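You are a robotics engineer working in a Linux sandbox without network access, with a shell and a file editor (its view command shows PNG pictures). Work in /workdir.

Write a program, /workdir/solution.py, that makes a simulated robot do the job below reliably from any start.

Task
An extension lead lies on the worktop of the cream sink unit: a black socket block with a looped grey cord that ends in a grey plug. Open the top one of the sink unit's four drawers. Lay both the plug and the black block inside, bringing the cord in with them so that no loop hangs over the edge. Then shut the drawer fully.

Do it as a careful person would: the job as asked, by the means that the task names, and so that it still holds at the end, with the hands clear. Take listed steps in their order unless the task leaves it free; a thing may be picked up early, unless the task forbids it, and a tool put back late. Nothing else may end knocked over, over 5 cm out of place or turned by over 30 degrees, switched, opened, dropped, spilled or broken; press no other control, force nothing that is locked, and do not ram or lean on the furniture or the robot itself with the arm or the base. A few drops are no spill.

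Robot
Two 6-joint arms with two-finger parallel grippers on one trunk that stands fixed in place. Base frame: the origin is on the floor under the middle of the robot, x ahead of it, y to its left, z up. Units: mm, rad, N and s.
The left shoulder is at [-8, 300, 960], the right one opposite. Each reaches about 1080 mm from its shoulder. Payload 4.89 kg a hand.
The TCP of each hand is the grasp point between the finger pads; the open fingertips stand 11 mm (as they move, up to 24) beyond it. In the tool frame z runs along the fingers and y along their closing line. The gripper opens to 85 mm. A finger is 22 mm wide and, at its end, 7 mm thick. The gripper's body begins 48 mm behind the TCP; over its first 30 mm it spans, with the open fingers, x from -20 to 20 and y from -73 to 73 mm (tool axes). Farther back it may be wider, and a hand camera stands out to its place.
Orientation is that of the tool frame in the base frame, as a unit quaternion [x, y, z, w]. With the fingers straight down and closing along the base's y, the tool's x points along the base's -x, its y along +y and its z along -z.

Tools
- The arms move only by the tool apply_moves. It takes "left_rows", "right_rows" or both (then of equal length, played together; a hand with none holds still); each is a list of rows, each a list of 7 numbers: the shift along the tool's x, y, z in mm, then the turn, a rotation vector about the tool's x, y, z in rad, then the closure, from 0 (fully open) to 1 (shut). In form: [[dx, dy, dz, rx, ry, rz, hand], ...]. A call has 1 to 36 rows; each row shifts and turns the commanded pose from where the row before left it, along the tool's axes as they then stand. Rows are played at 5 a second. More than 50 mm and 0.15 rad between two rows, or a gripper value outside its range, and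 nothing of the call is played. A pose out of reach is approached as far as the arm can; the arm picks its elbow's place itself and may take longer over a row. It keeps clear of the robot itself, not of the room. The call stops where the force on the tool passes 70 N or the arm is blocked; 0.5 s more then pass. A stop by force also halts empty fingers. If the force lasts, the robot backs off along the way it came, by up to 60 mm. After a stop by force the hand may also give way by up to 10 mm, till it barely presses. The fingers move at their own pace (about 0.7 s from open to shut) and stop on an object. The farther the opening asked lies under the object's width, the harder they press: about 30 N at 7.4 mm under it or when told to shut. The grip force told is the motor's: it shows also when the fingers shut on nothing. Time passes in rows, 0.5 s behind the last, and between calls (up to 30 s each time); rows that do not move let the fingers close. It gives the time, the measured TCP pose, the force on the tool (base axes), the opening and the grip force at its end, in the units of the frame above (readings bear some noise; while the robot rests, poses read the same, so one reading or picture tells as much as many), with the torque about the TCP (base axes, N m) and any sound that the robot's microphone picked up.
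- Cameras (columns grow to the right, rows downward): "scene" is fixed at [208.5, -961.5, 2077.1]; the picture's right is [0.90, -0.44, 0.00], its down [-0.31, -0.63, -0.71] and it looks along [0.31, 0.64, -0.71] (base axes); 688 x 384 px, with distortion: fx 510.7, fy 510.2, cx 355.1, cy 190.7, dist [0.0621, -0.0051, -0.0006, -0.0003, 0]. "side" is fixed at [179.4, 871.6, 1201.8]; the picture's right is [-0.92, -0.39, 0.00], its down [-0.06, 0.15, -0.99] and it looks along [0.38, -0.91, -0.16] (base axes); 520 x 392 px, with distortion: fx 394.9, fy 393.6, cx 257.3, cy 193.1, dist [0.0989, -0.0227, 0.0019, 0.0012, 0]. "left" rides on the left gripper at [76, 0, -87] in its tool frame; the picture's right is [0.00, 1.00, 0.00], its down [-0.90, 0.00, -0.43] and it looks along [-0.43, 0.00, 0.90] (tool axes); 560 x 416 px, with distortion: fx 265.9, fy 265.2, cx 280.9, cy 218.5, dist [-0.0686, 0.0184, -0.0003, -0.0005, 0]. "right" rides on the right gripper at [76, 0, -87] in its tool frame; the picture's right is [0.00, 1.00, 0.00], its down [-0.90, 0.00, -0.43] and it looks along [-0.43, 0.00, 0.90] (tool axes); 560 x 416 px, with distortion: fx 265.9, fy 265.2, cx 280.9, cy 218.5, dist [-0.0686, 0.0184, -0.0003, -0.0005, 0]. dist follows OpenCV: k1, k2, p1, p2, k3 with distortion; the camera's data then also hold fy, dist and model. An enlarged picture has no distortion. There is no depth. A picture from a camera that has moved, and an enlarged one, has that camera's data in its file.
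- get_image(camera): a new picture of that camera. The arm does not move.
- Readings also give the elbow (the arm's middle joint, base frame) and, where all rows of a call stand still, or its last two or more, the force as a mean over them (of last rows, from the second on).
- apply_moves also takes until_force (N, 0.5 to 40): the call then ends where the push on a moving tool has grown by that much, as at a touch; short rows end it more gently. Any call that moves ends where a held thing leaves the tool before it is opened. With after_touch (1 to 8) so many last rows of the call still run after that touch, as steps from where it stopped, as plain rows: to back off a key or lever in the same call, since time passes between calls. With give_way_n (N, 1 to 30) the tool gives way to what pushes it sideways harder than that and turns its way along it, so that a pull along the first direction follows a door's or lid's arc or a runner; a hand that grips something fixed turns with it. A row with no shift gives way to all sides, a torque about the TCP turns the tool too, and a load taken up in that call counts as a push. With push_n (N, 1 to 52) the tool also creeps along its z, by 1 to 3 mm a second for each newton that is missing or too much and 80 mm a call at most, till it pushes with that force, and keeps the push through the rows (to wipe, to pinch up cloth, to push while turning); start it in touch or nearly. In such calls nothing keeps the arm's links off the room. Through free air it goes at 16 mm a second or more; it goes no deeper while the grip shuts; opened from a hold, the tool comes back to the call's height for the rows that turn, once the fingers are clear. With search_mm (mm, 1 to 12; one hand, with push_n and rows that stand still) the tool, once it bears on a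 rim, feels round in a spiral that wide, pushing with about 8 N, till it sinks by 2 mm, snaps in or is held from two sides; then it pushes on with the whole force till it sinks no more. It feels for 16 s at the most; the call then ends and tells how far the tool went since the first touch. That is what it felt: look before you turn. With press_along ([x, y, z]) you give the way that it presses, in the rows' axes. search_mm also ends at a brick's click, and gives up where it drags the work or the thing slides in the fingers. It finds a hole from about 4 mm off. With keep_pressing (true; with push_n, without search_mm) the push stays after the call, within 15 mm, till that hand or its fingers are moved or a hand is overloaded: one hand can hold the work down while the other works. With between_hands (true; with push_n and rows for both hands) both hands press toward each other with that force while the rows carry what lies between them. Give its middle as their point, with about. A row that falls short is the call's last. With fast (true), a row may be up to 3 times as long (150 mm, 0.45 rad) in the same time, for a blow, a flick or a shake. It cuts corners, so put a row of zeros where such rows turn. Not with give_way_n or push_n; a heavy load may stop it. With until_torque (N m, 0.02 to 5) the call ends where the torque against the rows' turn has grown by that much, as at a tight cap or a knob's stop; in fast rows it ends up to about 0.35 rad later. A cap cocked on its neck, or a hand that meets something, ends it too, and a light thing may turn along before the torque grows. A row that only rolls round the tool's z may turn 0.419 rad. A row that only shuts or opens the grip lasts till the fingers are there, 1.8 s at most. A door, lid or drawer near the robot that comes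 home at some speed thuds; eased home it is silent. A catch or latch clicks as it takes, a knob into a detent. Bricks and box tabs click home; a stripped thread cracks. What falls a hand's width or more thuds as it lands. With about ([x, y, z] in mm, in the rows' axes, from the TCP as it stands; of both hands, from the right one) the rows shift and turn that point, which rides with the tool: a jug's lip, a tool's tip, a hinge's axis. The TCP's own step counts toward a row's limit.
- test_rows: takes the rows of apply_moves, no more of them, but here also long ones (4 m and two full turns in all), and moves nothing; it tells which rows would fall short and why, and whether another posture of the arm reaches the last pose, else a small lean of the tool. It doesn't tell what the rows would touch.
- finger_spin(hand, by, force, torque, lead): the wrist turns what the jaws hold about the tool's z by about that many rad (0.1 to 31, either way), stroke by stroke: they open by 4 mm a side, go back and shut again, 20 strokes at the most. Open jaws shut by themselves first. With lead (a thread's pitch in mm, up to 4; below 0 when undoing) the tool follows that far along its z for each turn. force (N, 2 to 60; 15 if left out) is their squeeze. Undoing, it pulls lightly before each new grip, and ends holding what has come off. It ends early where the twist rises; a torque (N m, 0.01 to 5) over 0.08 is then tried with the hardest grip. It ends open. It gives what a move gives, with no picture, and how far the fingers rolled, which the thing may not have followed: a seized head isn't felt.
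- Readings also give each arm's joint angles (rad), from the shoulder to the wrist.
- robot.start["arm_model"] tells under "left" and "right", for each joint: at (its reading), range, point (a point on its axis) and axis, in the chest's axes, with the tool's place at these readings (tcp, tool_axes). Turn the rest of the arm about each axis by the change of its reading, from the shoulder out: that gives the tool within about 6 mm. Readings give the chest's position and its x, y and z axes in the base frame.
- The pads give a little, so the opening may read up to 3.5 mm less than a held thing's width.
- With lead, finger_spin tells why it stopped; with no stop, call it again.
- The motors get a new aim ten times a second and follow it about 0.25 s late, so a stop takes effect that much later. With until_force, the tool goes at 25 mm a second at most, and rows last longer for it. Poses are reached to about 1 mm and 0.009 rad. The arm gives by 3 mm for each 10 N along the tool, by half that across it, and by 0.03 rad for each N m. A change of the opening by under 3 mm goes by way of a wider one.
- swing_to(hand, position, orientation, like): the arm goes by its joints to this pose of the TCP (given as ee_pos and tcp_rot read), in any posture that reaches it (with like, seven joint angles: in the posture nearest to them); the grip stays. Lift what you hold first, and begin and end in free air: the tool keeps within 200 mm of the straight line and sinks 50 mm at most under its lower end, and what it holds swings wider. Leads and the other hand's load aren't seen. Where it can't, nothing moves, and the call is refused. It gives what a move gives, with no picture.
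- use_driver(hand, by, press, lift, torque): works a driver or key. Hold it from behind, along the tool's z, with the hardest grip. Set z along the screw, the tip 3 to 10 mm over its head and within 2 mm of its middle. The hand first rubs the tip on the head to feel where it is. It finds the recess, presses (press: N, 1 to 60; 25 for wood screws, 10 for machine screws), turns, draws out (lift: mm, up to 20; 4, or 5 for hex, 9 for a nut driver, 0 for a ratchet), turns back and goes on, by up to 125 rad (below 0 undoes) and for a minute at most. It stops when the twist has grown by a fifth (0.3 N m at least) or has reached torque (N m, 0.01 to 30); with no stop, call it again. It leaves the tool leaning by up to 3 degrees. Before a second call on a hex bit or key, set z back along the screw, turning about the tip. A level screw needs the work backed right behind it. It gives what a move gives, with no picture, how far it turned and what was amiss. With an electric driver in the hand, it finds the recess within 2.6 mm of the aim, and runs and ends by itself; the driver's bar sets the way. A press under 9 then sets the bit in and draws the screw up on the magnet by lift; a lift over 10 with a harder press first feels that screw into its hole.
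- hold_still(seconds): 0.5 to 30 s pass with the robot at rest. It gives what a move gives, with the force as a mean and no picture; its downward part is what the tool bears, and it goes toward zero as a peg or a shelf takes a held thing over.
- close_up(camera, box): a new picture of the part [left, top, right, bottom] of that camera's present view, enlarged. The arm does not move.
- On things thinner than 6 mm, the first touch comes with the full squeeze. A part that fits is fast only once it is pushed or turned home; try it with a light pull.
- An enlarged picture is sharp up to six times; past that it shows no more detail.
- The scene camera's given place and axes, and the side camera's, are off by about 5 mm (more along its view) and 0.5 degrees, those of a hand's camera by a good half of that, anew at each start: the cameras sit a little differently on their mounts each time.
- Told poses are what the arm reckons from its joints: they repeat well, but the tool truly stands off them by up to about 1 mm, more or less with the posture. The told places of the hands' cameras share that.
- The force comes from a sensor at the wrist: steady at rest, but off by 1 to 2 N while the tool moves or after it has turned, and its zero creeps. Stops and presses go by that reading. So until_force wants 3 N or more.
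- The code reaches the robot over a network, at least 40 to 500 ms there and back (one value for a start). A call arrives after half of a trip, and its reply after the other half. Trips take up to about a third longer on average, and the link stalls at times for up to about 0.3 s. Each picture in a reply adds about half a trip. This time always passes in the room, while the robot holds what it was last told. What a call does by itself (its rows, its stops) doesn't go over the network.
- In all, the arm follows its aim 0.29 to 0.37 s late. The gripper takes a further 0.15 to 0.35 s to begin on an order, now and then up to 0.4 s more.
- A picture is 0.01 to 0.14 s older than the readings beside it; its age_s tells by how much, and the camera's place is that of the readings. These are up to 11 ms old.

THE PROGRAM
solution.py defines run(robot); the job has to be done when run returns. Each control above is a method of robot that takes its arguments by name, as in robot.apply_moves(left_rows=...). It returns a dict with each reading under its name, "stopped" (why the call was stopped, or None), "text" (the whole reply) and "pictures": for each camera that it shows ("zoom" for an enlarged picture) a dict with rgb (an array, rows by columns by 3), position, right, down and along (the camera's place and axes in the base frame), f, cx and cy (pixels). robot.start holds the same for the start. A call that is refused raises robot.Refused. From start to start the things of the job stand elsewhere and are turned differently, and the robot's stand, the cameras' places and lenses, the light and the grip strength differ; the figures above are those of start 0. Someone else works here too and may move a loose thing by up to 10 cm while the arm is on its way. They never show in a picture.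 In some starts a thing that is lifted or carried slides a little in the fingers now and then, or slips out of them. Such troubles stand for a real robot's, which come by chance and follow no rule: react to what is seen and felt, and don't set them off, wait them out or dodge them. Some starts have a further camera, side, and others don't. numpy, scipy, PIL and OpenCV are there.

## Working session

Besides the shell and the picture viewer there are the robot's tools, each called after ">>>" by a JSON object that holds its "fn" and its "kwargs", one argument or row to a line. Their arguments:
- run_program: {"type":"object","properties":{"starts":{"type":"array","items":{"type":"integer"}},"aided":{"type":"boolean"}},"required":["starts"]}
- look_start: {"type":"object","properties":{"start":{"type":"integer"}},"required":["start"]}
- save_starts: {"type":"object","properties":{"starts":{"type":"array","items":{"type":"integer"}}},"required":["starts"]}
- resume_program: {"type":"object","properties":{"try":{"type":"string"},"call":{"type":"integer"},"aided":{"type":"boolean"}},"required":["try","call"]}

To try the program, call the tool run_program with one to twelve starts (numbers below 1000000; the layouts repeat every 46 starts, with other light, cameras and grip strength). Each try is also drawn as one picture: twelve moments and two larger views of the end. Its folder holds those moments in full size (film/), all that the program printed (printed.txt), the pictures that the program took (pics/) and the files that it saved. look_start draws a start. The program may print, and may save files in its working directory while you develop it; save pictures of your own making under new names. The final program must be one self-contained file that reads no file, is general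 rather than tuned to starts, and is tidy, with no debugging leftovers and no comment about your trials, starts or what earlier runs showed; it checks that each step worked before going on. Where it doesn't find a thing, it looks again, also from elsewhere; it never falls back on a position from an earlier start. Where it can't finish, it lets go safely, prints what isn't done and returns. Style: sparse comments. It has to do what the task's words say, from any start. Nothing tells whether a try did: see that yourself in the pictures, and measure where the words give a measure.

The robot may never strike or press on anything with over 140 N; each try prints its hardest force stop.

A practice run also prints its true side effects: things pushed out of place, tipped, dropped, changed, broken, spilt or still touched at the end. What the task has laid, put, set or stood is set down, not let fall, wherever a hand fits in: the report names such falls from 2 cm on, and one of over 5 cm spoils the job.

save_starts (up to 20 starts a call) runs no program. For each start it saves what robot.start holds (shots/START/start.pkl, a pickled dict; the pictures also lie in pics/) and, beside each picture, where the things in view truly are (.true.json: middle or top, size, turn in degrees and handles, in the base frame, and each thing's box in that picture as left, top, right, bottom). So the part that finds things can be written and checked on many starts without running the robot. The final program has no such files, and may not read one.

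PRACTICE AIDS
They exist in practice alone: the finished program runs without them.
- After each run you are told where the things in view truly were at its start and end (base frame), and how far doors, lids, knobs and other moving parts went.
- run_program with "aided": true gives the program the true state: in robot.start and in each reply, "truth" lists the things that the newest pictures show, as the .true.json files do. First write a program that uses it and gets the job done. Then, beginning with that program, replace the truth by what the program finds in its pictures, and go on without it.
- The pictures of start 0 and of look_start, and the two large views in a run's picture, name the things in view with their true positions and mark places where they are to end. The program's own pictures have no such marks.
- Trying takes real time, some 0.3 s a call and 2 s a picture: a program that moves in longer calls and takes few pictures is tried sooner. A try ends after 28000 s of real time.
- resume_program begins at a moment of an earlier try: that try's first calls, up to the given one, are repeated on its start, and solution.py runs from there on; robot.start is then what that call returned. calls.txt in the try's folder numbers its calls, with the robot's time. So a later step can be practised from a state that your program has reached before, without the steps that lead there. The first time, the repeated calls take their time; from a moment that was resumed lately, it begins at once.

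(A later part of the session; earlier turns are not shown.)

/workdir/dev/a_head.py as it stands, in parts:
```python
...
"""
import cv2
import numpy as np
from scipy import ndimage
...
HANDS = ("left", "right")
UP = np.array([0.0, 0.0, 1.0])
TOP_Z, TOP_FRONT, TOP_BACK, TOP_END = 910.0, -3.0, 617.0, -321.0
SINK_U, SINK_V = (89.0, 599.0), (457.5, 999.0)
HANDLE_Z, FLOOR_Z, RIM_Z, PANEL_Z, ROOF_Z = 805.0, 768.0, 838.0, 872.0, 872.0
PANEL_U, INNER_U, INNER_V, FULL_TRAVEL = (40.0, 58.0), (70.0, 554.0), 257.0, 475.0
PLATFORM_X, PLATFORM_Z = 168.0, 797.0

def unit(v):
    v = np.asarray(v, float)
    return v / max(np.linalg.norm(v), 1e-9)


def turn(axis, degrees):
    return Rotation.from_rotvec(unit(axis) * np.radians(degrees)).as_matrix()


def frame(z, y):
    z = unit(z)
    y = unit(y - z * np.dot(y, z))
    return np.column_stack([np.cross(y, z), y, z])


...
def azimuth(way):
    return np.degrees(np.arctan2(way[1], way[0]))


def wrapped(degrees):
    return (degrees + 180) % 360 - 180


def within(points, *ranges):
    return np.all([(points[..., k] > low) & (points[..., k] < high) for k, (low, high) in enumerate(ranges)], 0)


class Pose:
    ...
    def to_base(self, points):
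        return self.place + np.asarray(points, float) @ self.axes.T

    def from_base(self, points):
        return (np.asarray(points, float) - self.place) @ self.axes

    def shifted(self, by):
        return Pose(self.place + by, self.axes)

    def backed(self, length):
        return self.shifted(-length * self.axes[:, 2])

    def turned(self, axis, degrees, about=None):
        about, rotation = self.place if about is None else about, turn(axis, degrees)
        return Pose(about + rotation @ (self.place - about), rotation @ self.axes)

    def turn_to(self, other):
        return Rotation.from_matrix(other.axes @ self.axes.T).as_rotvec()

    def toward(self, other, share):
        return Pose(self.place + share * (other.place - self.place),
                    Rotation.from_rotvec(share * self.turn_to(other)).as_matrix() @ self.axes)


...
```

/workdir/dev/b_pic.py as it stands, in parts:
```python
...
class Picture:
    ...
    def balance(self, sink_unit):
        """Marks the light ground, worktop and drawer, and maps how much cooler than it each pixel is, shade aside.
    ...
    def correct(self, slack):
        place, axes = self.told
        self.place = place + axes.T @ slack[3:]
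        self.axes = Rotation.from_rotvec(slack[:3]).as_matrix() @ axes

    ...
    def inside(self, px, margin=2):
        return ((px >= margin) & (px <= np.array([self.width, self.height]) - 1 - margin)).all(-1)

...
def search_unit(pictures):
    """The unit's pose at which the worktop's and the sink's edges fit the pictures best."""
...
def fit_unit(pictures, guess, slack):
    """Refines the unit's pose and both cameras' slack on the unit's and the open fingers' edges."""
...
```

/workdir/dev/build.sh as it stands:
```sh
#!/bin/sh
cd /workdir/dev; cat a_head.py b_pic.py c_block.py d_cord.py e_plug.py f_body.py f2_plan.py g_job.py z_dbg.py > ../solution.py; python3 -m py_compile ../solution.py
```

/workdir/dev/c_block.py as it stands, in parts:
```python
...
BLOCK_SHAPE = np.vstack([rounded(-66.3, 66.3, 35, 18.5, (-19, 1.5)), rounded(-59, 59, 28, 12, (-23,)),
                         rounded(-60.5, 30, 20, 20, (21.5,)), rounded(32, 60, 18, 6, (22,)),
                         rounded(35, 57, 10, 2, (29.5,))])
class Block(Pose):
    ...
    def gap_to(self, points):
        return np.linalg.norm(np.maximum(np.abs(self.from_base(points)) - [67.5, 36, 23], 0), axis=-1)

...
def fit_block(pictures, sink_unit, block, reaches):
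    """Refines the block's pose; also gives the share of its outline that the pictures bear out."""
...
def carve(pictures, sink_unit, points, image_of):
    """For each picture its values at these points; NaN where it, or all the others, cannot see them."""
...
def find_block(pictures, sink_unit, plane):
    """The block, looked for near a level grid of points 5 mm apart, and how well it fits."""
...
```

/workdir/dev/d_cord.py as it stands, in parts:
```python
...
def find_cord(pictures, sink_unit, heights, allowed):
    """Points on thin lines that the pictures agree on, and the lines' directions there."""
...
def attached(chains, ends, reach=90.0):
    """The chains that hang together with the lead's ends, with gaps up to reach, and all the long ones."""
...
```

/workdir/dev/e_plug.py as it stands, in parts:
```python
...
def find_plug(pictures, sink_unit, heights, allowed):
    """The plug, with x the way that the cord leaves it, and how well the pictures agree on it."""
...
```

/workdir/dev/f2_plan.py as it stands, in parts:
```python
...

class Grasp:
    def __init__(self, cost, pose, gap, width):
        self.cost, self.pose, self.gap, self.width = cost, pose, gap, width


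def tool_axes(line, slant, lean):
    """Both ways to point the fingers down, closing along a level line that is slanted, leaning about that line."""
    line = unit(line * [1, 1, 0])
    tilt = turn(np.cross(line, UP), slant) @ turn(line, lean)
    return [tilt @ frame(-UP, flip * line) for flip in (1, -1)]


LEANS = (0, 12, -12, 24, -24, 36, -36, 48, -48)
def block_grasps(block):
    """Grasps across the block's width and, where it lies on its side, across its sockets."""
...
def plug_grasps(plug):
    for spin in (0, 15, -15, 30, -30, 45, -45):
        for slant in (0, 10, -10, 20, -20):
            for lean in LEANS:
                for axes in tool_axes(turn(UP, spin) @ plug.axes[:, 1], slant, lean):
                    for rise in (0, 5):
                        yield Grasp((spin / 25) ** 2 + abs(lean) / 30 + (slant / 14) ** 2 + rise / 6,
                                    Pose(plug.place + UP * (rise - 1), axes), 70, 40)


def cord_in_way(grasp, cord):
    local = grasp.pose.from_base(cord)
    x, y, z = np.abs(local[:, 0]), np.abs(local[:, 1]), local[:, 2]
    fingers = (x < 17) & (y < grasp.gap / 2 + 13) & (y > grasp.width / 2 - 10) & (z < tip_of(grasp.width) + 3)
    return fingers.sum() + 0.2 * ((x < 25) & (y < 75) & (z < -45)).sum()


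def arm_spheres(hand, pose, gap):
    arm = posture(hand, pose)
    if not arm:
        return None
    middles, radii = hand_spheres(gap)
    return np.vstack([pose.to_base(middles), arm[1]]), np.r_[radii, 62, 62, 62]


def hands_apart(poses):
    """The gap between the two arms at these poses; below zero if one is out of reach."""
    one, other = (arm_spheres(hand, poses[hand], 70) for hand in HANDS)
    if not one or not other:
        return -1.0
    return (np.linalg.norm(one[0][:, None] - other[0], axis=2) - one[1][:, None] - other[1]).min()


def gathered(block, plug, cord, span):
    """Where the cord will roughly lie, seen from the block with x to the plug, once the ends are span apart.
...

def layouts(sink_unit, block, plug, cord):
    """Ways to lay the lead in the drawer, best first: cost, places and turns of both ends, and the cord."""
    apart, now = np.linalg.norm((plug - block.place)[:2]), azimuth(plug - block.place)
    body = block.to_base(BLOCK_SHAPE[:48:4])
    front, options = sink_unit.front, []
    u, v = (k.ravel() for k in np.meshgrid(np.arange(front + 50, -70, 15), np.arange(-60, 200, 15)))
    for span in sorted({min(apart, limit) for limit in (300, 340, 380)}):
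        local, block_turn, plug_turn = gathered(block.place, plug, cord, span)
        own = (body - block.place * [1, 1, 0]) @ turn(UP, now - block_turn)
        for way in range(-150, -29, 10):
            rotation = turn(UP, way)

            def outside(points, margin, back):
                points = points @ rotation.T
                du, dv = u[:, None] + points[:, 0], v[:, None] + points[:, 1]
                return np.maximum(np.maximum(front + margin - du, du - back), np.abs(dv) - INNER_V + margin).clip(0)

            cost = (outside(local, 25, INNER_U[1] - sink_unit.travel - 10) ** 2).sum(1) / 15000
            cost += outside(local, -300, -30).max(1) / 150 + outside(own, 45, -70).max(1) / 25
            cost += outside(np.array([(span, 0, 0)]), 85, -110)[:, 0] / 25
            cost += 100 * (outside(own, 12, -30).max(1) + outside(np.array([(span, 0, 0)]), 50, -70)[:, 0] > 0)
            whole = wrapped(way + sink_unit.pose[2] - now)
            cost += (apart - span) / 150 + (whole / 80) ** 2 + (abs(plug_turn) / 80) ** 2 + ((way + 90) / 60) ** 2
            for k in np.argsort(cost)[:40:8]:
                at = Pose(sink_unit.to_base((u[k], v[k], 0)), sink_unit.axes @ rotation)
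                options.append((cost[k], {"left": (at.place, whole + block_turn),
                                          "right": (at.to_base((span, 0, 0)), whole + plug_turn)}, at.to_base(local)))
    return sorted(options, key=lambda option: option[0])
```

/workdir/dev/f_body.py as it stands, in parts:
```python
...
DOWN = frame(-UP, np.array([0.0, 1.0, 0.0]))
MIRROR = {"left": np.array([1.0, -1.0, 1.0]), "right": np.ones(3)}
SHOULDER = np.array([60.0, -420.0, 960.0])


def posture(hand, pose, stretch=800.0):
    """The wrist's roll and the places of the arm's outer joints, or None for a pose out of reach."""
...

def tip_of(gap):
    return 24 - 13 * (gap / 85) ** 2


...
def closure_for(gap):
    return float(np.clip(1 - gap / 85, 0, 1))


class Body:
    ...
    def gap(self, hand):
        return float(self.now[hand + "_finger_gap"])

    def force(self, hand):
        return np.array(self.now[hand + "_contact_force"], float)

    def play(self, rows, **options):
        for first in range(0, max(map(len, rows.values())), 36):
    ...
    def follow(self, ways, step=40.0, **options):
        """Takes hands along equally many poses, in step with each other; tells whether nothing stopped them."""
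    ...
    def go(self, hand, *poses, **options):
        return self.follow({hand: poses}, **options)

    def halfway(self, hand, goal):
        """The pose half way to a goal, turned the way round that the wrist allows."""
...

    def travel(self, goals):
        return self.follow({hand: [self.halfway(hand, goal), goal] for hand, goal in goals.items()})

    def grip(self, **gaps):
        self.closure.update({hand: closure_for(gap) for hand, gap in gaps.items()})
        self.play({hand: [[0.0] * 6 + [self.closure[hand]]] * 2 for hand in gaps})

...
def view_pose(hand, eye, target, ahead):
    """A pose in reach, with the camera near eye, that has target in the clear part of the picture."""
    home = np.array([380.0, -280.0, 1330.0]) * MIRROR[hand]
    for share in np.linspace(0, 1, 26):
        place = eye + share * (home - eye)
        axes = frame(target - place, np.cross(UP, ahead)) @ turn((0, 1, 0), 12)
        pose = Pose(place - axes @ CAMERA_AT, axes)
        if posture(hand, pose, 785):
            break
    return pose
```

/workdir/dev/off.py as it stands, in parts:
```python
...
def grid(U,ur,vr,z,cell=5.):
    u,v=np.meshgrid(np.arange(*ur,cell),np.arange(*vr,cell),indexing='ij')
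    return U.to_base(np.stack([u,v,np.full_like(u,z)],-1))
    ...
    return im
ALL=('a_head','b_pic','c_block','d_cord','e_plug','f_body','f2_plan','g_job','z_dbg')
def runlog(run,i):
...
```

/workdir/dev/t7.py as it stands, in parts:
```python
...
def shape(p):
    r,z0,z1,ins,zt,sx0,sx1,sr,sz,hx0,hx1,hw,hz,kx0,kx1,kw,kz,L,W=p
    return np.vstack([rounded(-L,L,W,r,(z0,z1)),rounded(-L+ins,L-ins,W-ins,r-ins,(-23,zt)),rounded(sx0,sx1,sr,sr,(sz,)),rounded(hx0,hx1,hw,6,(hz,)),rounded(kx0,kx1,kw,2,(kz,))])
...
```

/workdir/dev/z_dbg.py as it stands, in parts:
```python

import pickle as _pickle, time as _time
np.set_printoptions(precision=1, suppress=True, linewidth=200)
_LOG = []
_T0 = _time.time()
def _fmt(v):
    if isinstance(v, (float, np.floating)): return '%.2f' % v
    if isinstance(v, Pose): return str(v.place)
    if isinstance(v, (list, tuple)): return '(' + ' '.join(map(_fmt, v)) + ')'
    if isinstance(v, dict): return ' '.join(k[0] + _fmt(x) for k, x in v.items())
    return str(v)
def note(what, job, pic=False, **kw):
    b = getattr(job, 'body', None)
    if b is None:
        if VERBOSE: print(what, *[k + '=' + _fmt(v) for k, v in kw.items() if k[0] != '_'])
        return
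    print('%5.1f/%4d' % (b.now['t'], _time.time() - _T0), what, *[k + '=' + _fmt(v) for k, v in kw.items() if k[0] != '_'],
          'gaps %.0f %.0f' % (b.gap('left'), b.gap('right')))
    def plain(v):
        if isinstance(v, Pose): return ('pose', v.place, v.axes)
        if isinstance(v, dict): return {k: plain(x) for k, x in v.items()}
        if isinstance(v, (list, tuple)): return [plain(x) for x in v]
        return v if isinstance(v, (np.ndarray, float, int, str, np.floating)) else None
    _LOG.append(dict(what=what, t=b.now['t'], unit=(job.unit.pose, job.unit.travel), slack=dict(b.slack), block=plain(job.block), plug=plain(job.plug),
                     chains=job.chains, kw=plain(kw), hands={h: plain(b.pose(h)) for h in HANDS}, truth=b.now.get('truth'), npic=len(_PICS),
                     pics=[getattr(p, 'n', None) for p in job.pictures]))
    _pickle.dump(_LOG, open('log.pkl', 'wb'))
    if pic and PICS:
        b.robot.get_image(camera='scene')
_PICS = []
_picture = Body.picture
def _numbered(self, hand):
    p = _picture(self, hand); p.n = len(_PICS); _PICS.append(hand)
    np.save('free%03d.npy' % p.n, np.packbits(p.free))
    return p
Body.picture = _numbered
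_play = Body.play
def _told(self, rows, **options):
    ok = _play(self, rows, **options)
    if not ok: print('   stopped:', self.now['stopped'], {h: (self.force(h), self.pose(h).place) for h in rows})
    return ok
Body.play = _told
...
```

```bash
cd /workdir/dev; python3 - <<'EOF'
s=open('f_body.py').read()
s=s.replace('''SHOULDER = np.array([60.0, -420.0, 960.0])
''','''SHOULDER = np.array([60.0, -420.0, 960.0])
HOME = np.array([400.0, -280.0, 1250.0])
''')
s=s.replace('''def tip_of(gap):''','''def in_reach(hand, pose):
    """The pose, drawn toward the hand's home as far as the arm needs."""
    for share in np.linspace(0, 1, 51):
        nearer = pose.shifted(share * (HOME * MIRROR[hand] - pose.place))
        if posture(hand, nearer):
            break
    return nearer


def tip_of(gap):''')
s=s.replace('''    def force(self, hand):
        return np.array(self.now[hand + "_contact_force"], float)

''','')
s=s.replace('''    def travel(self, goals):
        return self.follow({hand: [self.halfway(hand, goal), goal] for hand, goal in goals.items()})
''','''    def travel(self, goals, **options):
        return self.follow({hand: [self.halfway(hand, goal), goal] for hand, goal in goals.items()}, **options)

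    def park(self, *hands):
        self.closure.update({hand: 0.0 for hand in hands})
        if hands:
            self.travel({hand: Pose(HOME * MIRROR[hand], DOWN) for hand in hands})
''')
s=s.replace('''    def grip(self, **gaps):''','''    def grip(self, gaps):''')
s=s.replace('''    home = np.array([380.0, -280.0, 1330.0]) * MIRROR[hand]
''','''    home = HOME * MIRROR[hand] + 80 * UP
''')
open('f_body.py','w').write(s)

s=open('f2_plan.py').read()
a=s.index('def cord_in_way'); b=s.index('def arm_spheres')
s=s[:a]+'''def cord_grasps(chain, index, cost):
    way = unit(chain[min(index + 1, len(chain) - 1)] - chain[max(index - 1, 0)])
    if abs(way[2]) > 0.9:
        return
    for slant in (0, 15, -15, 30, -30):
        for lean in LEANS:
            for axes in tool_axes(np.cross(UP, way), slant, lean):
                for depth in (10, 17, 24, 27):
                    yield Grasp(cost + abs(lean) / 40 + abs(slant) / 30 + 2 * (way @ axes[:, 2]) ** 2 + depth / 20,
                                Pose(chain[index], axes).backed(depth), 32, CORD_WIDTH, max(depth - 16, 0))


def cord_in_way(grasp, cord):
    local = grasp.pose.from_base(cord)
    x, y, z = np.abs(local[:, 0]), np.abs(local[:, 1]), local[:, 2]
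    fingers = (x < 17) & (y < grasp.gap / 2 + 13) & (y > max(grasp.width / 2 - 10, 10)) & (z < tip_of(grasp.width) + 3)
    return fingers.sum() + 0.2 * ((x < 25) & (y < 75) & (z < -45)).sum()


'''+s[b:]
s=s.replace('''class Grasp:
    def __init__(self, cost, pose, gap, width):
        self.cost, self.pose, self.gap, self.width = cost, pose, gap, width
''','''PLUG_WIDTH, CORD_WIDTH = 40, 8


class Grasp:
    """The fingers come in open by gap, feel on by deeper, and should close to width."""

    def __init__(self, cost, pose, gap, width, deeper=0.0):
        self.cost, self.pose, self.gap, self.width, self.deeper = cost, pose, gap, width, deeper
        self.let_go = min(width + 18, 85)
''').replace("axes), 70, 40)","axes), 70, PLUG_WIDTH)")
s=s.replace('''    """The gap between the two arms at these poses; below zero if one is out of reach."""
''','''    """The gap between the two arms at these poses; below zero if one is out of reach."""
    if len(poses) < 2:
        return np.inf
''')
a=s.index('def layouts')
s=s[:a]+'''def drawer_places(sink_unit):
    u, v = np.meshgrid(np.arange(sink_unit.front + 35, -30, 15), np.arange(-225, 226, 15))
    return np.column_stack([u.ravel(), v.ravel(), np.zeros(u.size)])


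def overhang(sink_unit, places, points, margin, back):
    """For each place, by how much points around it come nearer to the drawer's walls than margin, or pass back."""
    u, v = places[:, :1] + points[:, 0], places[:, 1:2] + points[:, 1]
    return np.maximum(np.maximum(sink_unit.front + margin - u, u - back), np.abs(v) - INNER_V + margin).clip(0)


def place_cost(sink_unit, places, name, points):
    (wanted, least), (wanted_back, most_back) = {"block": ((45, 12), (-70, -30)), "plug": ((85, 50), (-110, -70))}[name]
    return (overhang(sink_unit, places, points, wanted, wanted_back).max(1) / 25
            + 100 * (overhang(sink_unit, places, points, least, most_back).max(1) > 0))


def layouts_for_both(sink_unit, block, plug, cord):
    """Ways to lay the lead in the drawer: cost, places and turns of both ends, and where the cord goes."""
    apart, now = np.linalg.norm((plug - block.place)[:2]), azimuth(plug - block.place)
    across = 90 * np.sign((plug - block.place) @ sink_unit.v)
    places = drawer_places(sink_unit)
    for span in sorted({min(apart, limit) for limit in (300, 340, 380)}):
        local, block_turn, plug_turn = gathered(block.place, plug, cord, span)
        body = (block.to_base(BLOCK_SHAPE[:48:4]) - block.place) @ turn(UP, now - block_turn)
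        for way in across + np.arange(-60, 61, 10):
            rotation, whole = turn(UP, way), wrapped(way + sink_unit.pose[2] - now)
            back = INNER_U[1] - sink_unit.travel - 10
            cost = ((overhang(sink_unit, places, local @ rotation.T, 25, back) ** 2).sum(1) / 15000
                    + overhang(sink_unit, places, local @ rotation.T, -300, -30).max(1) / 150
                    + place_cost(sink_unit, places, "block", body @ rotation.T)
                    + place_cost(sink_unit, places, "plug", span * rotation.T[:1])
                    + (apart - span) / 150 + (whole / 80) ** 2 + (plug_turn / 80) ** 2 + ((way - across) / 60) ** 2)
            for k in np.argsort(cost)[:40:8]:
                at = Pose(sink_unit.to_base(places[k]), sink_unit.axes @ rotation)
                yield cost[k], {"block": (at.place, whole + block_turn),
                                "plug": (at.to_base((span, 0, 0)), whole + plug_turn)}, at.to_base(local)


def layouts_for_one(sink_unit, name, thing, taken):
    """Ways to lay one end in the drawer, clear of the taken points."""
    places = drawer_places(sink_unit)
    spots = sink_unit.to_base(places)
    body = thing.to_base(BLOCK_SHAPE[:48:2]) - thing.place if name == "block" else np.zeros((1, 3))
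    for spin in range(-90, 91, 30):
        own = body @ turn(UP, spin).T
        gaps = cKDTree(taken[:, :2]).query((spots[:, None] + own)[..., :2])[0].min(1)
        cost = (place_cost(sink_unit, places, name, own @ sink_unit.axes) + np.maximum(75 - gaps, 0) / 10
                + np.linalg.norm((spots - thing.place)[:, :2], axis=1) / 150 + (spin / 80) ** 2)
        for k in np.argsort(cost)[:64:8]:
            yield cost[k], {name: (spots[k], spin)}, spots[k:k + 1]
'''
open('f2_plan.py','w').write(s)
EOF
cat > f3_scene.py <<'EOF'


# ---------------------------------------------------------------- what is where, and what can be done

HOVER = 110.0
NOWHERE = np.array([[0.0, 0.0, -1000.0]])
Move = namedtuple("Move", "name grasp down")


def coloured_things(pictures, sink_unit):
    """Columns over whatever coloured thing stands on the worktop."""
    def colourful(picture):
        colour = cv2.GaussianBlur(picture.rgb.astype(np.float32), (0, 0), 1.5) + 8
        colour /= np.median(colour[picture.grey > 0.7], 0)
        return colour.max(2) / colour.min(2)

    plane = sink_unit.grid((20, 590), (TOP_END + 20, SINK_V[0]), TOP_Z + 40, 8.0)
    values = carve(pictures, sink_unit, plane, colourful)
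    mask = (values > 1.35).sum(0) > 0.6 * np.isfinite(values).sum(0)
    mask = cv2.morphologyEx(mask.astype(np.uint8), cv2.MORPH_OPEN, np.ones((4, 4))) > 0
    return np.vstack([plane[mask] + UP * z for z in range(-30, 125, 15)] + [NOWHERE])


class Scene:
    def __init__(self, sink_unit, others):
        self.unit, self.others = sink_unit, others
        self.ends, self.sure = {"block": None, "plug": None}, {"block": 0.36, "plug": 0.48}
        self.chains, self.pictures = [], []

    @property
    def cord(self):
        return np.vstack(self.chains + [thing.place for thing in self.ends.values() if thing] or [NOWHERE])

    def block_gap(self, points):
        return self.ends["block"].gap_to(points) if self.ends["block"] else np.full(points.shape[:-1], np.inf)

    def is_in(self, name):
        thing = self.ends[name]
        return bool(thing and within(self.unit.from_base(thing.place), (self.unit.front, INNER_U[1]),
                                     (-INNER_V, INNER_V), (FLOOR_Z, RIM_Z + 5)))

    def offer(self, name, thing, sure):
        if sure > self.sure[name]:
            self.ends[name], self.sure[name] = thing, sure

    def plug_in(self, pictures, level, room):
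        def weight(points):
            free = room(points) & (self.block_gap(points) > 8) & (self.others.query(points)[0] > 15)
            return free * (1 - 0.005 * np.abs(points[..., 2] - level - 24))

        return find_plug(pictures, self.unit, level + np.arange(12, 75, 5), weight)

    def read(self, pictures, level):
        """Adds what the pictures show of the lead on the worktop or in the drawer, by that surface's level."""
        self.pictures += pictures
        if level == TOP_Z:
            self.others = cKDTree(coloured_things(pictures, self.unit))
            ground, around = ((-40, 620), (-340, 560)), ((-70, 590), (-430, 600), (TOP_Z - 4, TOP_Z + 160))
        else:
            ground = ((self.unit.front, 100), (-INNER_V, INNER_V))
            around = ((self.unit.front - 90, 200), (-INNER_V - 110, INNER_V + 110), (FLOOR_Z - 2, TOP_Z + 90))

        def room(points):
            return within(self.unit.from_base(points), *around)

        def free(points):
            return room(points) & (self.block_gap(points) > 0) & (self.others.query(points, distance_upper_bound=20)[0] > 12)

        self.offer("block", *find_block(pictures, self.unit, self.unit.grid(*ground, level + 23, 5.0)))
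        self.offer("plug", *self.plug_in(pictures, level, room))
        chains = [chain for chain in find_cord(pictures, self.unit, np.arange(*around[2], 3.0), free)
                  if len(chain) > 10 or np.median(self.block_gap(chain * [1, 1, 0] + UP * (level + 23))) > 0]
        ends = [thing.place for thing in self.ends.values() if thing]
        self.chains = attached(self.chains + chains, ends + [NOWHERE])

    # ------------------------------------------------------------ room for the hands

    def fits(self, hand, pose, gap, mind_block=False):
        spheres = arm_spheres(hand, pose, gap)
        if not spheres:
            return False
        points, radii = spheres
        gaps = np.minimum(self.unit.gap_to(points), self.others.query(points)[0] - 12)
        gaps = (np.minimum(gaps, self.block_gap(points)) if mind_block else gaps) - radii
        return gaps[:10].min() > 1.5 and gaps[10:].min() > 8

    def way_out(self, hand, pose, gap):
        """The pose that a hand backs off to before it rises."""
        return next((pose.backed(back) for back in (45, 30, 15) if self.fits(hand, pose.backed(back), gap)
                     and self.fits(hand, pose.backed(back).shifted(50 * UP), gap)), pose)

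    def best_grasps(self, hand, grasps, mind_block, count=24):
        grasps, cord, good = [grasp for grasp in grasps if posture(hand, grasp.pose)], self.cord, []
        for grasp in grasps:
            grasp.cost += 0.7 * cord_in_way(grasp, cord)
        for grasp in sorted(grasps, key=lambda grasp: grasp.cost):
            stages = ((0, grasp.gap), (0, grasp.width), (50, grasp.gap), (HOVER, grasp.gap))
            if (all(self.fits(hand, grasp.pose.backed(back), gap, mind_block) for back, gap in stages)
                    and sum(np.linalg.norm(grasp.pose.turn_to(other.pose)) < 0.1 for other in good) < 2):
                good.append(grasp)
                if len(good) == count:
                    break
        return good

    def grasps_of(self, hand, name):
        thing = self.ends[name]
        if not thing:
            return []
        return self.best_grasps(hand, block_grasps(thing) if name == "block" else plug_grasps(thing), name != "block")

    # ------------------------------------------------------------ laying the ends in

    def set_down(self, hand, grasp, name, place, spin):
        """Cost and pose of the hand that sets an end down at a place in the drawer, turned by spin."""
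        thing, start = self.ends[name], posture(hand, grasp.pose)[0]
        lowest = thing.to_base(BLOCK_SHAPE)[:, 2].min() if name == "block" else thing.place[2] - 24
        level = TOP_Z if abs(lowest - TOP_Z) < 10 else lowest
        pose = grasp.pose.turned(UP, spin, thing.place).shifted((place - thing.place) * [1, 1, 0] + UP * (FLOOR_Z - level))
        if name == "plug":
            upright = np.cross(pose.axes[:, 2], -UP)
            lean = np.degrees(np.arcsin(np.linalg.norm(upright)))
            options = [(abs(more) / 40 + abs(lean - back) / 60, pose.turned(upright + 1e-6, back).turned(UP, more))
                       for back in (lean, lean / 2) for more in (0, 20, -20, 40, -40)]
        else:
            x, y, _ = grasp.pose.axes.T
            pads = max(np.vstack([thing.axes.T, -thing.axes.T]), key=lambda axis: axis @ y)
            pose = pose.turned(pose.axes[:, 0], np.degrees(np.arcsin(np.cross(y, pads) @ x)))
            options = [(abs(more) / 25, pose.turned(UP, more)) for more in (0, 12, -12, 25, -25)]
        for cost, pose in sorted(options, key=lambda option: option[0]):
            if (all(self.fits(hand, near, grasp.let_go) for near in (pose, pose.backed(30), pose.shifted(60 * UP)))
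                    and abs(posture(hand, pose)[0] - start) < 180):
                return grasp.cost + cost, Move(name, grasp, pose)
        return np.inf, None

    def cheapest(self, jobs, layouts):
        """Cost, each hand's move and the cord's place for the best layout; jobs tells each hand its end."""
        grasps, best = {hand: self.grasps_of(hand, name) for hand, name in jobs.items()}, (np.inf, None, None)
        if not all(grasps.values()):
            return best
        for cost, ends, cord in sorted(layouts(), key=lambda layout: layout[0])[:60]:
            if cost + sum(own[0].cost for own in grasps.values()) > min(best[0], 100):
                break
            options = [sorted((self.set_down(hand, grasp, name, *ends[name]) for grasp in grasps[hand]),
                              key=lambda option: option[0])[:6] for hand, name in jobs.items()]
            for picked in product(*options):
                total, moves = cost + sum(own for own, _ in picked), dict(zip(jobs, (move for _, move in picked)))
                if total < best[0] and all(hands_apart(dict(zip(moves, poses))) > 20 for poses in zip(*(
                        (move.grasp.pose, move.grasp.pose.backed(HOVER), move.down) for move in moves.values()))):
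                    best = total, moves, cord
        return best

    def plan(self, names):
        """Each hand's move for laying these ends in, and where the cord will go; None if no way is found."""
        block, plug = self.ends.values()
        if not all(self.ends[name] for name in names):
            return None
        if len(names) == 2:
            order = names if (block.place - plug.place) @ self.unit.v > 0 else names[::-1]
            best = self.cheapest(dict(zip(HANDS, order)), lambda: layouts_for_both(self.unit, block, plug.place, self.cord))
        else:
            name, = names
            other = block.to_base(BLOCK_SHAPE) if name == "plug" and block else plug.place[None] if plug else NOWHERE
            best = min((self.cheapest({hand: name}, lambda: layouts_for_one(self.unit, name, self.ends[name], other))
                        for hand in HANDS), key=lambda option: option[0])
        note("plan", self, cost=best[0], moves=best[1] and [(h, m.name, m.grasp.cost, m.grasp.width, np.degrees(np.arccos(-m.grasp.pose.axes[2, 2])), self.unit.from_base(m.down.place)) for h, m in best[1].items()])
        return best[1] and best[1:]

    def feed_in(self, downs, cord):
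        """Poses over the drawer that tip the cord's far part in ahead of the hands, under the worktop's edge."""
        middle = np.mean([pose.place for pose in downs.values()], 0)
        length = max(np.sort((cord - middle) @ self.unit.u)[-3:].mean() + 40, 50)
        room = TOP_FRONT - self.unit.from_base(middle)[0] - 10
        most_back = max(min(self.unit.from_base(pose.place)[0] for pose in downs.values()) - self.unit.front - 20, 0)

        def tipped(degrees, back, z):
            return {hand: pose.turned(self.unit.v, degrees, middle).shifted(UP * (z - middle[2]) - back * self.unit.u)
                    for hand, pose in downs.items()}

        for rise in (70, 130, 190) if length > room else ():
            back = min(max(np.sqrt(max(length ** 2 - rise ** 2, 0)) - room, 0), most_back)
            for share in (1.0, 0.6, 0.3):
                first = share * min(np.degrees(np.arcsin(min((rise + 100) / length, 1))), 50)
                second = share * np.degrees(np.arcsin(min(150 / length, 0.5)))
                stages = [tipped(0.5 * first, back, TOP_Z + rise), tipped(first, back, TOP_Z + rise),
                          tipped(second, 0, TOP_Z + 25), tipped(0.25 * second, 0, middle[2] + 45)]
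                if all(hands_apart(stage) > 10 and all(self.fits(hand, stage[hand], 70) for hand in stage) for stage in stages):
                    note("feed", self, length=length, room=room, rise=rise, back=back, first=first, second=second)
                    return stages
        return [tipped(0, 0, TOP_Z + 70), tipped(0, 0, middle[2] + 45)]

    # ------------------------------------------------------------ the cord

    def beyond_walls(self, points):
        """How far points lie over or beyond the drawer's walls or the worktop's edge; below zero inside."""
        u, v, z = self.unit.from_base(points).T
        walls = np.maximum(self.unit.front - u, np.abs(v) - INNER_V) - np.interp(z, (RIM_Z - 25, RIM_Z - 10), (14, -2))
        return np.where(z > ROOF_Z + 15, np.maximum(walls, u - TOP_FRONT + 10), walls)

    def stray(self, ceiling, shunned):
        """The worst stretch of cord that is out of the drawer or stands over the ceiling: its chain and its points."""
        worst = 0.0, None
        for chain in self.chains:
            beyond, above = self.beyond_walls(chain), chain[:, 2] - ceiling
            amount = np.where(beyond > 0, 200 + beyond, above) * (cKDTree(shunned).query(chain)[0] > 40)
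            runs, count = ndimage.label(amount > 0)
            for run in range(1, count + 1):
                indices = np.flatnonzero(runs == run)
                indices = indices[np.argsort(-amount[indices])]
                if len(indices) > 2 and amount[indices[0]] > worst[0]:
                    worst = amount[indices[0]], (chain, indices)
        return worst[1]

    def tuck_aims(self, chain, indices):
        """Where in the drawer the middle of a stray stretch should go, with a cost for each choice."""
        peak = self.unit.from_base(chain[indices[0]])
        if self.beyond_walls(chain[indices[:1]])[0] > 0:
            return [(0.0, np.clip(peak, (self.unit.front + 80, 80 - INNER_V, 0), (-80, INNER_V - 80, 0)))]
        near = self.unit.from_base(chain[max(indices[0] - 10, 0):indices[0] + 11])
        aside = np.append(np.linalg.eigh(np.cov(near[:, :2].T))[1][:, 0], 0)
        leaning = (peak - near[[0, -1]].mean(0)) @ aside
        return [(-side * np.clip(leaning, -30, 30) / 20, peak * [1, 1, 0] + side * (peak[2] - FLOOR_Z) * aside) for side in (1, -1)]

    def plan_tuck(self, chain, indices):
        """The hand, its grasp on a stray stretch of cord, and the pose low in the drawer where it lets go."""
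        places, best = drawer_places(self.unit), (np.inf, None)
        costs = np.min([cost + np.linalg.norm(places - aim, axis=1) / 30 for cost, aim in self.tuck_aims(chain, indices)], 0)
        picks = indices[np.argsort(np.abs(indices - indices[0]))][::max(2, len(indices) // 10)]
        for hand in HANDS:
            grasps = [grasp for k in picks for grasp in cord_grasps(chain, k, abs(k - indices[0]) / 6)]
            for grasp in self.best_grasps(hand, grasps, True, 8):
                upright = frame(-UP, grasp.pose.axes[:, 1])
                for k in np.argsort(costs)[:200]:
                    place = self.unit.to_base(places[k]) + (FLOOR_Z + 36) * UP
                    if grasp.cost + costs[k] >= best[0]:
                        break
                    for pose in (Pose(place, upright), Pose(place, grasp.pose.axes)):
                        if all(self.fits(hand, pose.shifted(up * UP), grasp.gap, True) for up in (0, 50, 110)):
                            best = grasp.cost + costs[k], (hand, grasp, pose)
                            break
        return best[1]

    def plan_pull(self, name, shunned):
        """The hand, its grasp on the cord near an end that cannot be taken, and the pose that draws it into reach."""
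        thing, cord, best = self.ends[name], self.cord, (np.inf, None)
        side = 1 if name == "block" else -1
        if thing:
            start, place = thing.to_base((75 if name == "block" else 25, 0, 0)), thing.place
        else:
            start = place = cord[np.argmax(side * cord @ self.unit.v)]
        u, v, _ = self.unit.from_base(place)
        aim = self.unit.to_base((np.clip(u - 200, 130, 250), np.clip(v, -170, 270), place[2]))
        shift = min(np.linalg.norm(aim - place), 200) * unit(aim - place)
        spots = sorted(((np.linalg.norm(chain[k] - start), chain, k) for chain in self.chains for k in range(1, len(chain), 3)
                        if np.linalg.norm(shunned - chain[k], axis=1).min() > 40), key=lambda spot: spot[0])
        for first in range(0, len(spots), 8):
            for hand in HANDS:
                grasps = [grasp for far, chain, k in spots[first:first + 8] for grasp in cord_grasps(chain, k, far / 40)]
                for grasp in self.best_grasps(hand, grasps, True, 8):
                    pose = grasp.pose.shifted(shift + 8 * UP)
                    if grasp.cost < best[0] and all(self.fits(hand, grasp.pose.shifted(k * shift + 8 * UP), grasp.gap)
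                                                    for k in (0.3, 0.6, 1)):
                        best = grasp.cost, (hand, grasp, pose)
            if best[1]:
                return best[1]
        return None
EOF
cat > g_job.py <<'EOF'


# ---------------------------------------------------------------- the job

class Trouble(Exception):
    pass


# Camera places and targets (u, v, z) for the left and the right hand.
TOP_VIEWS = [(((-90, 440, 1370), (220, 280, 910)), ((-90, 30, 1370), (220, 30, 910))),
             (((-20, 150, 1370), (260, 170, 910)), ((-20, -250, 1340), (220, -120, 910))),
             (((170, 300, 1330), (290, 200, 910)), ((170, -90, 1330), (290, -30, 910)))]
WIDE_VIEWS = [(((60, 620, 1380), (300, 480, 910)), ((-60, -420, 1300), (200, -260, 910))),
              (((200, 460, 1380), (320, 480, 910)), ((200, -330, 1300), (300, -240, 910))),
              (((-40, 300, 1250), (280, 330, 910)), ((-40, -110, 1250), (280, -110, 910)))]


def drawer_views(front):
    middle = front / 2
    return [(((20, 330, 1200), (middle, 110, 800)), ((20, -90, 1230), (middle, -60, 800))),
            (((middle - 40, 120, 1230), (middle - 10, 80, 800)), ((middle - 40, -300, 1200), (middle - 10, -100, 800))),
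            (((front - 40, 240, 1170), (middle + 60, 90, 800)), ((front - 40, -140, 1170), (middle + 60, -60, 800)))]


class Job:
    def __init__(self, robot):
        self.body = Body(robot)
        self.unit = self.scene = None
        self.uncalibrated = []
        self.shunned = NOWHERE

    # ------------------------------------------------------------ looking

    def calibrate(self, pictures):
        self.unit, self.body.slack, share = fit_unit(pictures, self.unit, self.body.slack)
        return share

    def find_unit(self):
        self.body.closure = {hand: 0.0 for hand in HANDS}
        for x, yaw, lean in ((520, 0, 8), (480, 25, 20), (480, -25, 20)):
            axes = turn(UP, yaw) @ turn((0, 1, 0), -lean) @ DOWN
            self.body.travel({hand: Pose(np.array([x, -230, 1330]) * MIRROR[hand], axes) for hand in HANDS})
            self.uncalibrated += [self.body.picture(hand) for hand in HANDS]
            self.unit = search_unit(self.uncalibrated)
            if self.calibrate(self.uncalibrated) > 0.75:
                return
        raise Trouble("the sink unit was not found")

    def pictures_from(self, stops):
        pictures = []
        for poses in stops:
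            self.body.closure.update({hand: 0.0 for hand in poses})
            self.body.travel(poses)
            pictures += [self.body.picture(hand) for hand in poses]
        if self.uncalibrated:
            self.calibrate(self.uncalibrated + pictures)
            self.uncalibrated = []
        for picture in pictures:
            picture.correct(self.body.slack[picture.hand])
            picture.balance(self.unit)
        return pictures

    def look(self, drawer_first):
        """Looks for the lead, in more and more places until both ends are found."""
        rounds = [(TOP_VIEWS, TOP_Z), (drawer_views(self.unit.front), FLOOR_Z)][::-1 if drawer_first else 1]
        scene = None
        for views, level in rounds + [(WIDE_VIEWS, TOP_Z)]:
            pictures = self.pictures_from({hand: view_pose(hand, *self.unit.to_base(view), self.unit.u)
                                           for hand, view in zip(HANDS, pair)} for pair in views)
            scene = self.scene = scene or Scene(self.unit, self.scene.others if self.scene else cKDTree(NOWHERE))
            scene.read(pictures, level)
            note("look", self, level=level, sure=scene.sure, at=[self.unit.from_base(t.place) if t else None for t in scene.ends.values()], cord=len(scene.cord) * 8, top=scene.cord[:, 2].max(), _pics=[p.n for p in pictures])
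            if all(scene.ends.values()) and (level == TOP_Z or scene.cord[:, 2].max() < TOP_Z):
                break

    # ------------------------------------------------------------ the drawer

    def handle_pose(self, travel):
        lean = np.interp(travel, (40, 150, 300), (70, 40, 32))
        return Pose(self.unit.to_base((-travel, 0, HANDLE_Z)),
                    self.unit.axes @ turn((0, 1, 0), -lean) @ DOWN @ turn(UP, 90))

    def widest_travel(self):
        for travel in np.arange(FULL_TRAVEL - 12, 0, -5):
            corners = self.unit.to_base([(-travel, 0, 0), (PANEL_U[0] - travel, 298, 0), (PANEL_U[0] - travel, -298, 0)])
            if corners[0, 0] > PLATFORM_X + 45 and corners[1:, 0].min() > PLATFORM_X + 25:
                return travel
        return 0.0

    def handle_hand(self):
        """The hand whose arm stays farthest from its limits along the drawer's way."""
        def ease(hand):
            poses = [self.handle_pose(out).backed(back) for out in np.linspace(0, self.widest_travel(), 12) for back in (0, 70)]
            arms = [posture(hand, pose) for pose in poses]
            spans = [np.linalg.norm(arm[1][2] - SHOULDER * MIRROR[hand]) if arm else 0 for arm in arms]
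            return sum(map(bool, arms)), min(min(spans) - 230, 800 - max(spans))

        return max(HANDS, key=ease)

    def take_handle(self, hand):
        """Grips the handle, feeling for it a little nearer and farther if the fingers come up empty."""
        body, guess = self.body, self.unit.travel
        body.closure[hand] = closure_for(38)
        body.travel({hand: Pose(self.handle_pose(max(guess, 170)).place + 220 * UP, self.handle_pose(150).axes)})
        for off in (0, -14, 14):
            grasp = self.handle_pose(max(guess + off, 0))
            body.go(hand, grasp.backed(70), grasp.backed(35))
            body.go(hand, grasp, until_force=10)
            body.grip({hand: 0})
            if 7 < body.gap(hand) < 17:
                return
            body.grip({hand: 38})
        self.leave_handle(hand)
        raise Trouble("the drawer's handle could not be gripped")

    def slide(self, hand, goal, **options):
        start = self.unit.travel
        stops = np.linspace(start, goal, int(abs(goal - start) / 25) + 2)[1:]
        free = self.body.go(hand, *map(self.handle_pose, stops), **options)
        self.unit.travel = -self.unit.from_base(self.body.pose(hand).place)[0]
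        return free and self.body.gap(hand) > 7

    def leave_handle(self, hand):
        self.body.grip({hand: 38})
        clear = self.body.pose(hand).backed(60)
        self.body.go(hand, clear, Pose(clear.place + 250 * UP, self.handle_pose(300).axes))

    def open_drawer(self):
        goal, hand = self.widest_travel(), self.handle_hand()
        for _ in range(3):
            self.take_handle(hand)
            done = self.slide(hand, goal, step=27)
            self.leave_handle(hand)
            note("opened", self, travel=self.unit.travel, hand=hand)
            if done:
                return
        if self.unit.travel < 250:
            raise Trouble("the drawer did not open")

    def shut_drawer(self):
        """Eases the drawer home and feels where its front ends up; tells whether it is shut."""
        body, hand = self.body, self.handle_hand()
        body.park(HANDS[hand == "left"])
        self.take_handle(hand)
        if self.slide(hand, 12, step=26, until_force=22):
            body.grip({hand: 22})
            body.go(hand, self.handle_pose(-FRONT_TOUCH - 8), step=3, until_force=14)
            self.unit.travel = FRONT_TOUCH - self.unit.from_base(body.pose(hand).place)[0]
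        note("shut", self, travel=self.unit.travel, force=body.now[hand + "_contact_force"])
        self.leave_handle(hand)
        return self.unit.travel < 4.5

    # ------------------------------------------------------------ taking and letting go

    def over(self, hand, pose):
        inward = unit((SHOULDER * MIRROR[hand] - pose.place) * [1, 1, 0])
        pose = pose.backed(HOVER)
        return in_reach(hand, pose.shifted(60 * inward + UP * max(130, 1130 - pose.place[2])))

    def holds(self, hand, grasp):
        return self.body.gap(hand) > 0.4 * grasp.width

    def withdraw(self, gaps):
        """Opens hands to these gaps and lifts them clear."""
        self.body.grip(gaps)
        ways = {hand: self.scene.way_out(hand, self.body.pose(hand), gap) for hand, gap in gaps.items()}
        self.body.follow({hand: [pose, in_reach(hand, pose.shifted(UP * max(1130 - pose.place[2], 0)))]
                          for hand, pose in ways.items()}, step=25)

    def take(self, grasps):
        """Closes hands that hover over their grasps; withdraws them all unless each holds what it should."""
        body, there = self.body, True
        body.closure.update({hand: closure_for(grasp.gap) for hand, grasp in grasps.items()})
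        body.follow({hand: [grasp.pose.backed(HOVER - 15), grasp.pose.backed(55)] for hand, grasp in grasps.items()}, step=25)
        for hand, grasp in grasps.items():
            body.go(hand, grasp.pose.backed(-grasp.deeper), step=5, until_force=5)
            there = there and grasp.pose.from_base(body.pose(hand).place)[2] > -7
        if there:
            body.grip({hand: 0 for hand in grasps})
        note("take", self, there=there, short=[g.pose.from_base(body.pose(h).place)[2] for h, g in grasps.items()], want=[g.width for g in grasps.values()])
        if there and all(self.holds(hand, grasp) and abs(body.gap(hand) - grasp.width) < 14 for hand, grasp in grasps.items()):
            return True
        self.withdraw({hand: grasp.gap for hand, grasp in grasps.items()})
        return False

    def lower(self, hand, pose, beyond):
        """Lowers what a hand holds until it rests, at most by beyond under the pose."""
        for force in (3, 6):
            if self.body.go(hand, pose.shifted(10 * UP), step=5, until_force=force):
                self.body.go(hand, pose.shifted(-beyond * UP), step=1.6, until_force=3)
            if self.body.pose(hand).place[2] < pose.place[2] + 12:
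                break
        note("down", self, hand=hand, z=self.body.pose(hand).place[2] - pose.place[2])

    # ------------------------------------------------------------ the plug and the block

    def close_look(self, moves):
        """Brings the hands over their grasps and looks again; tells whether the ends lie as they were seen."""
        scene = self.scene
        self.body.park(*(hand for hand in HANDS if hand not in moves))
        pictures = self.pictures_from([{hand: self.over(hand, move.grasp.pose) for hand, move in moves.items()},
                                       {hand: move.grasp.pose.backed(HOVER) for hand, move in moves.items()}])
        same = True
        for name, grasp, _ in moves.values():
            old = scene.ends[name]
            u, v, z = self.unit.from_base(old.place)
            if name == "block":
                new, sure = find_block(pictures, self.unit, self.unit.grid((u - 150, u + 150), (v - 150, v + 150), TOP_Z + 23, 5.0))
                if new and np.linalg.norm(new.place - old.place) < 20:
                    new, sure = max((fit_block(pictures + scene.pictures, self.unit, block, (6, 4, 4)) for block in (old, new)),
                                    key=lambda fit: fit[1])
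                alike = new and np.linalg.norm(old.turn_to(new)) < 0.17
            else:
                new, sure = scene.plug_in(pictures, TOP_Z, lambda points: np.linalg.norm(points - old.place, axis=-1) < 150)
                alike = abs(wrapped(azimuth(new.axes[:, 0]) - azimuth(old.axes[:, 0]))) < 35
            note("close", self, name=name, sure=sure, shift=new and new.place - old.place, turn=new and np.degrees(old.turn_to(new)))
            if sure < 0.3 or np.linalg.norm(new.place - old.place) > 25:
                scene.ends[name], same = None, False
                continue
            spin = wrapped(azimuth(new.axes[:, 0]) - azimuth(old.axes[:, 0])) * (name == "block")
            grasp.pose = grasp.pose.turned(UP, spin, old.place).shifted((new.place - old.place) * [1, 1, name == "block"])
            scene.ends[name], same = new, same and alike
        return same

    def carry(self, moves, cord):
        """Carries the held ends into the drawer, or back where one slips over the worktop, and sets them down."""
        body, scene = self.body, self.scene
        downs = {hand: move.down for hand, move in moves.items()}
        starts = {hand: body.pose(hand) for hand in moves}
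        stages = [{hand: in_reach(hand, pose.shifted(40 * UP)) for hand, pose in starts.items()},
                  *scene.feed_in(downs, cord), {hand: pose.shifted(30 * UP) for hand, pose in downs.items()}]
        done, held = 0, list(moves)
        while done < len(stages) and held:
            step = 25 if 0 < done < len(stages) - 1 else 12
            free = body.travel({hand: stages[done][hand] for hand in held}, step=step)
            lost = [hand for hand in held if not self.holds(hand, moves[hand].grasp)]
            held = [hand for hand in held if hand not in lost]
            note("stage", self, done=done, lost=lost, pic=done in (0, 1, 2) or bool(lost))
            done += free
            if downs is not starts and (any(self.unit.from_base(body.pose(hand).place)[0] > TOP_FRONT + 20 for hand in lost)
                                        or not (free or lost)):
                stages, downs, done = stages[:max(done, 1)][::-1], starts, 0
            elif not (free or lost):
                break
            if lost:
                self.withdraw({hand: moves[hand].grasp.gap for hand in lost})
        for hand in held:
            on_switch = moves[hand].name == "block" and scene.ends["block"].axes[2, 2] < -0.85
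            self.lower(hand, downs[hand], -1 if on_switch else 14)
        if held:
            self.withdraw({hand: moves[hand].grasp.let_go for hand in held})

    def lay_in(self, names):
        """Tries to lay these ends in the drawer; tells whether there was a way to try."""
        plan = self.scene.plan(names)
        for last in (False, True) if plan else ():
            moves, cord = plan
            if self.close_look(moves) or last and all(self.scene.ends[name] for name in names):
                if self.take({hand: move.grasp for hand, move in moves.items()}):
                    self.carry(moves, cord)
                return True
            self.body.travel({hand: self.over(hand, move.grasp.pose) for hand, move in moves.items()})
            plan = self.scene.plan(names)
            if not plan:
                return True
        return False

    # ------------------------------------------------------------ the cord

    def move_cord(self, hand, grasp, down):
        body = self.body
        body.park(HANDS[hand == "left"])
        body.closure[hand] = closure_for(grasp.gap)
        body.travel({hand: self.over(hand, grasp.pose)})
        body.travel({hand: grasp.pose.backed(HOVER)})
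        note("cord", self, hand=hand, at=self.unit.from_base(grasp.pose.place), to=self.unit.from_base(down.place), cost=grasp.cost)
        if not self.take({hand: grasp}):
            self.shunned = np.vstack([self.shunned, grasp.pose.to_base((0, 0, 15))])
            return
        start = body.pose(hand)
        for rise in range(8, 200, 12):
            way = [start.shifted(rise * UP), down.shifted(UP * max(start.place[2] + rise - down.place[2], 0))]
            if all(self.scene.fits(hand, way[0].toward(way[1], share).shifted(-8 * UP), CORD_WIDTH) for share in np.linspace(0.1, 1, 10)):
                break
        if body.go(hand, *way, step=15, until_force=25):
            body.go(hand, down, step=15, until_force=10)
        note("moved", self, pic=True, off=body.pose(hand).place - down.place)
        self.withdraw({hand: grasp.let_go})

    def bring_in(self, names):
        if self.lay_in(names):
            return
        for name in sorted(names, key=lambda name: any(self.scene.grasps_of(hand, name) for hand in HANDS)):
            pull = self.scene.plan_pull(name, self.shunned)
            if pull:
                return self.move_cord(*pull)
        raise Trouble("no hand can get at the " + " and the ".join(names))

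    def run(self):
        self.find_unit()
        self.open_drawer()
        flattened = 0
        for turn_number in range(14):
            self.look(drawer_first=turn_number > 0)
            outside = [name for name in self.scene.ends if not self.scene.is_in(name)]
            if outside:
                self.bring_in(outside)
                continue
            stray = self.scene.stray(ROOF_Z - 12 if flattened < 3 else np.inf, self.shunned)
            tuck = stray and self.scene.plan_tuck(*stray)
            if tuck:
                flattened += self.scene.beyond_walls(stray[0][stray[1]]).max() <= 0
                self.move_cord(*tuck)
            elif self.shut_drawer():
                return self.body.park(*HANDS)
            else:
                self.open_drawer()
                flattened, self.shunned = 0, NOWHERE
        raise Trouble("the lead is not all inside, and the drawer is not shut")


def run(robot):
    try:
        Job(robot).run()
    except Trouble as trouble:
        print("Not done:", trouble)
EOF
python3 - <<'EOF'
s=open('a_head.py').read()
s=s.replace('import cv2\n','from collections import namedtuple\nfrom itertools import product\n\nimport cv2\n')
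s=s.replace("PLATFORM_X, PLATFORM_Z","FRONT_TOUCH = 12.6\nPLATFORM_X, PLATFORM_Z",1)
open('a_head.py','w').write(s)
s=open('g_job.py').read()
s=s.replace("self.handle_pose(-FRONT_TOUCH - 8)","self.handle_pose(-FRONT_TOUCH - 8)")
open('g_job.py','w').write(s)
open('z_dbg.py','w').write('''

import pickle as _pickle, time as _time
np.set_printoptions(precision=1, suppress=True, linewidth=200)
_LOG = []
_T0 = _time.time()
_JOB = []
def _fmt(v):
    if isinstance(v, (float, np.floating)): return '%.2f' % v if abs(v) < 10 else '%.0f' % v
    if isinstance(v, np.ndarray): return '[' + ' '.join('%.0f' % k for k in v.ravel()) + ']'
    if isinstance(v, Pose): return _fmt(v.place)
    if isinstance(v, (list, tuple)): return '(' + ' '.join(map(_fmt, v)) + ')'
    if isinstance(v, dict): return ' '.join(k[0] + _fmt(x) for k, x in v.items())
    return str(v)
def _say(*a):
    with open('log.txt', 'a') as f: print(*a, file=f)
def note(what, job, pic=False, **kw):
    if not _JOB:
        if VERBOSE: print(what, *[k + '=' + _fmt(v) for k, v in kw.items() if k[0] != '_'])
        return
    job = _JOB[0]; b = job.body; s = job.scene
    T = {t['name']: t for t in b.now.get('truth') or []}
    extra = ''
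    if what in ('look', 'opened', 'shut'):
        extra = 'TRUE ' + ' '.join([_fmt(job.unit.from_base(T[k]['centre'])) for k in ('extension block', 'extension plug') if k in T and what == 'look']
            + ['top%d' % T[k]['top_z'] for k in ('extension lead',) if k in T and what == 'look'] + ['out%.1f' % T[k]['now'] for k in ('top sink unit drawer',) if k in T])
    _say('%3.0f' % b.now['t'], what, *[k + '=' + _fmt(v) for k, v in kw.items() if k[0] != '_'], 'gaps %.0f %.0f' % (b.gap('left'), b.gap('right')), extra)
    def plain(v):
        if isinstance(v, Pose): return ('pose', v.place, v.axes)
        if isinstance(v, dict): return {k: plain(x) for k, x in v.items()}
        if isinstance(v, (list, tuple)): return [plain(x) for x in v]
        return v if isinstance(v, (np.ndarray, float, int, str, np.floating)) else None
    _LOG.append(dict(what=what, t=b.now['t'], unit=(job.unit.pose, job.unit.travel), slack=dict(b.slack), ends=s and plain(s.ends), others=s and s.others.data,
                     chains=s and s.chains, kw=plain(kw), hands={h: plain(b.pose(h)) for h in HANDS}, truth=b.now.get('truth'), npic=len(_PICS),
                     pics=kw.get('_pics')))
    _pickle.dump(_LOG, open('log.pkl', 'wb'))
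    if pic and PICS:
        b.robot.get_image(camera='scene')
_init = Job.__init__
def _known(self, robot):
    _init(self, robot); _JOB.append(self)
Job.__init__ = _known
_PICS = []
_picture = Body.picture
def _numbered(self, hand):
    p = _picture(self, hand); p.n = len(_PICS); _PICS.append(hand)
    np.save('free%03d.npy' % p.n, np.packbits(p.free))
    return p
Body.picture = _numbered
_play = Body.play
def _told(self, rows, **options):
    ok = _play(self, rows, **options)
    if not ok and not ('as was asked' in self.now['stopped'] and options.get('until_force', 0) < 7):
        _say('   stopped:', self.now['stopped'][:110], _fmt({h: (np.array(self.now[h + '_contact_force']), _JOB[0].unit.from_base(self.pose(h).place)) for h in rows}))
    return ok
Body.play = _told
VERBOSE = True
PICS = True
''')
s=open('off.py').read()
s=s.replace("'f2_plan','g_job'","'f2_plan','f3_scene','g_job'")
open('off.py','w').write(s)
EOF
sed -i 's/f2_plan/f2_plan f3_scene/' build.sh; cat build.sh
```

```text
#!/bin/sh
cd /workdir/dev; cat a_head.py b_pic.py c_block.py d_cord.py e_plug.py f_body.py f2_plan f3_scene.py g_job.py z_dbg.py > ../solution.py; python3 -m py_compile ../solution.py
```

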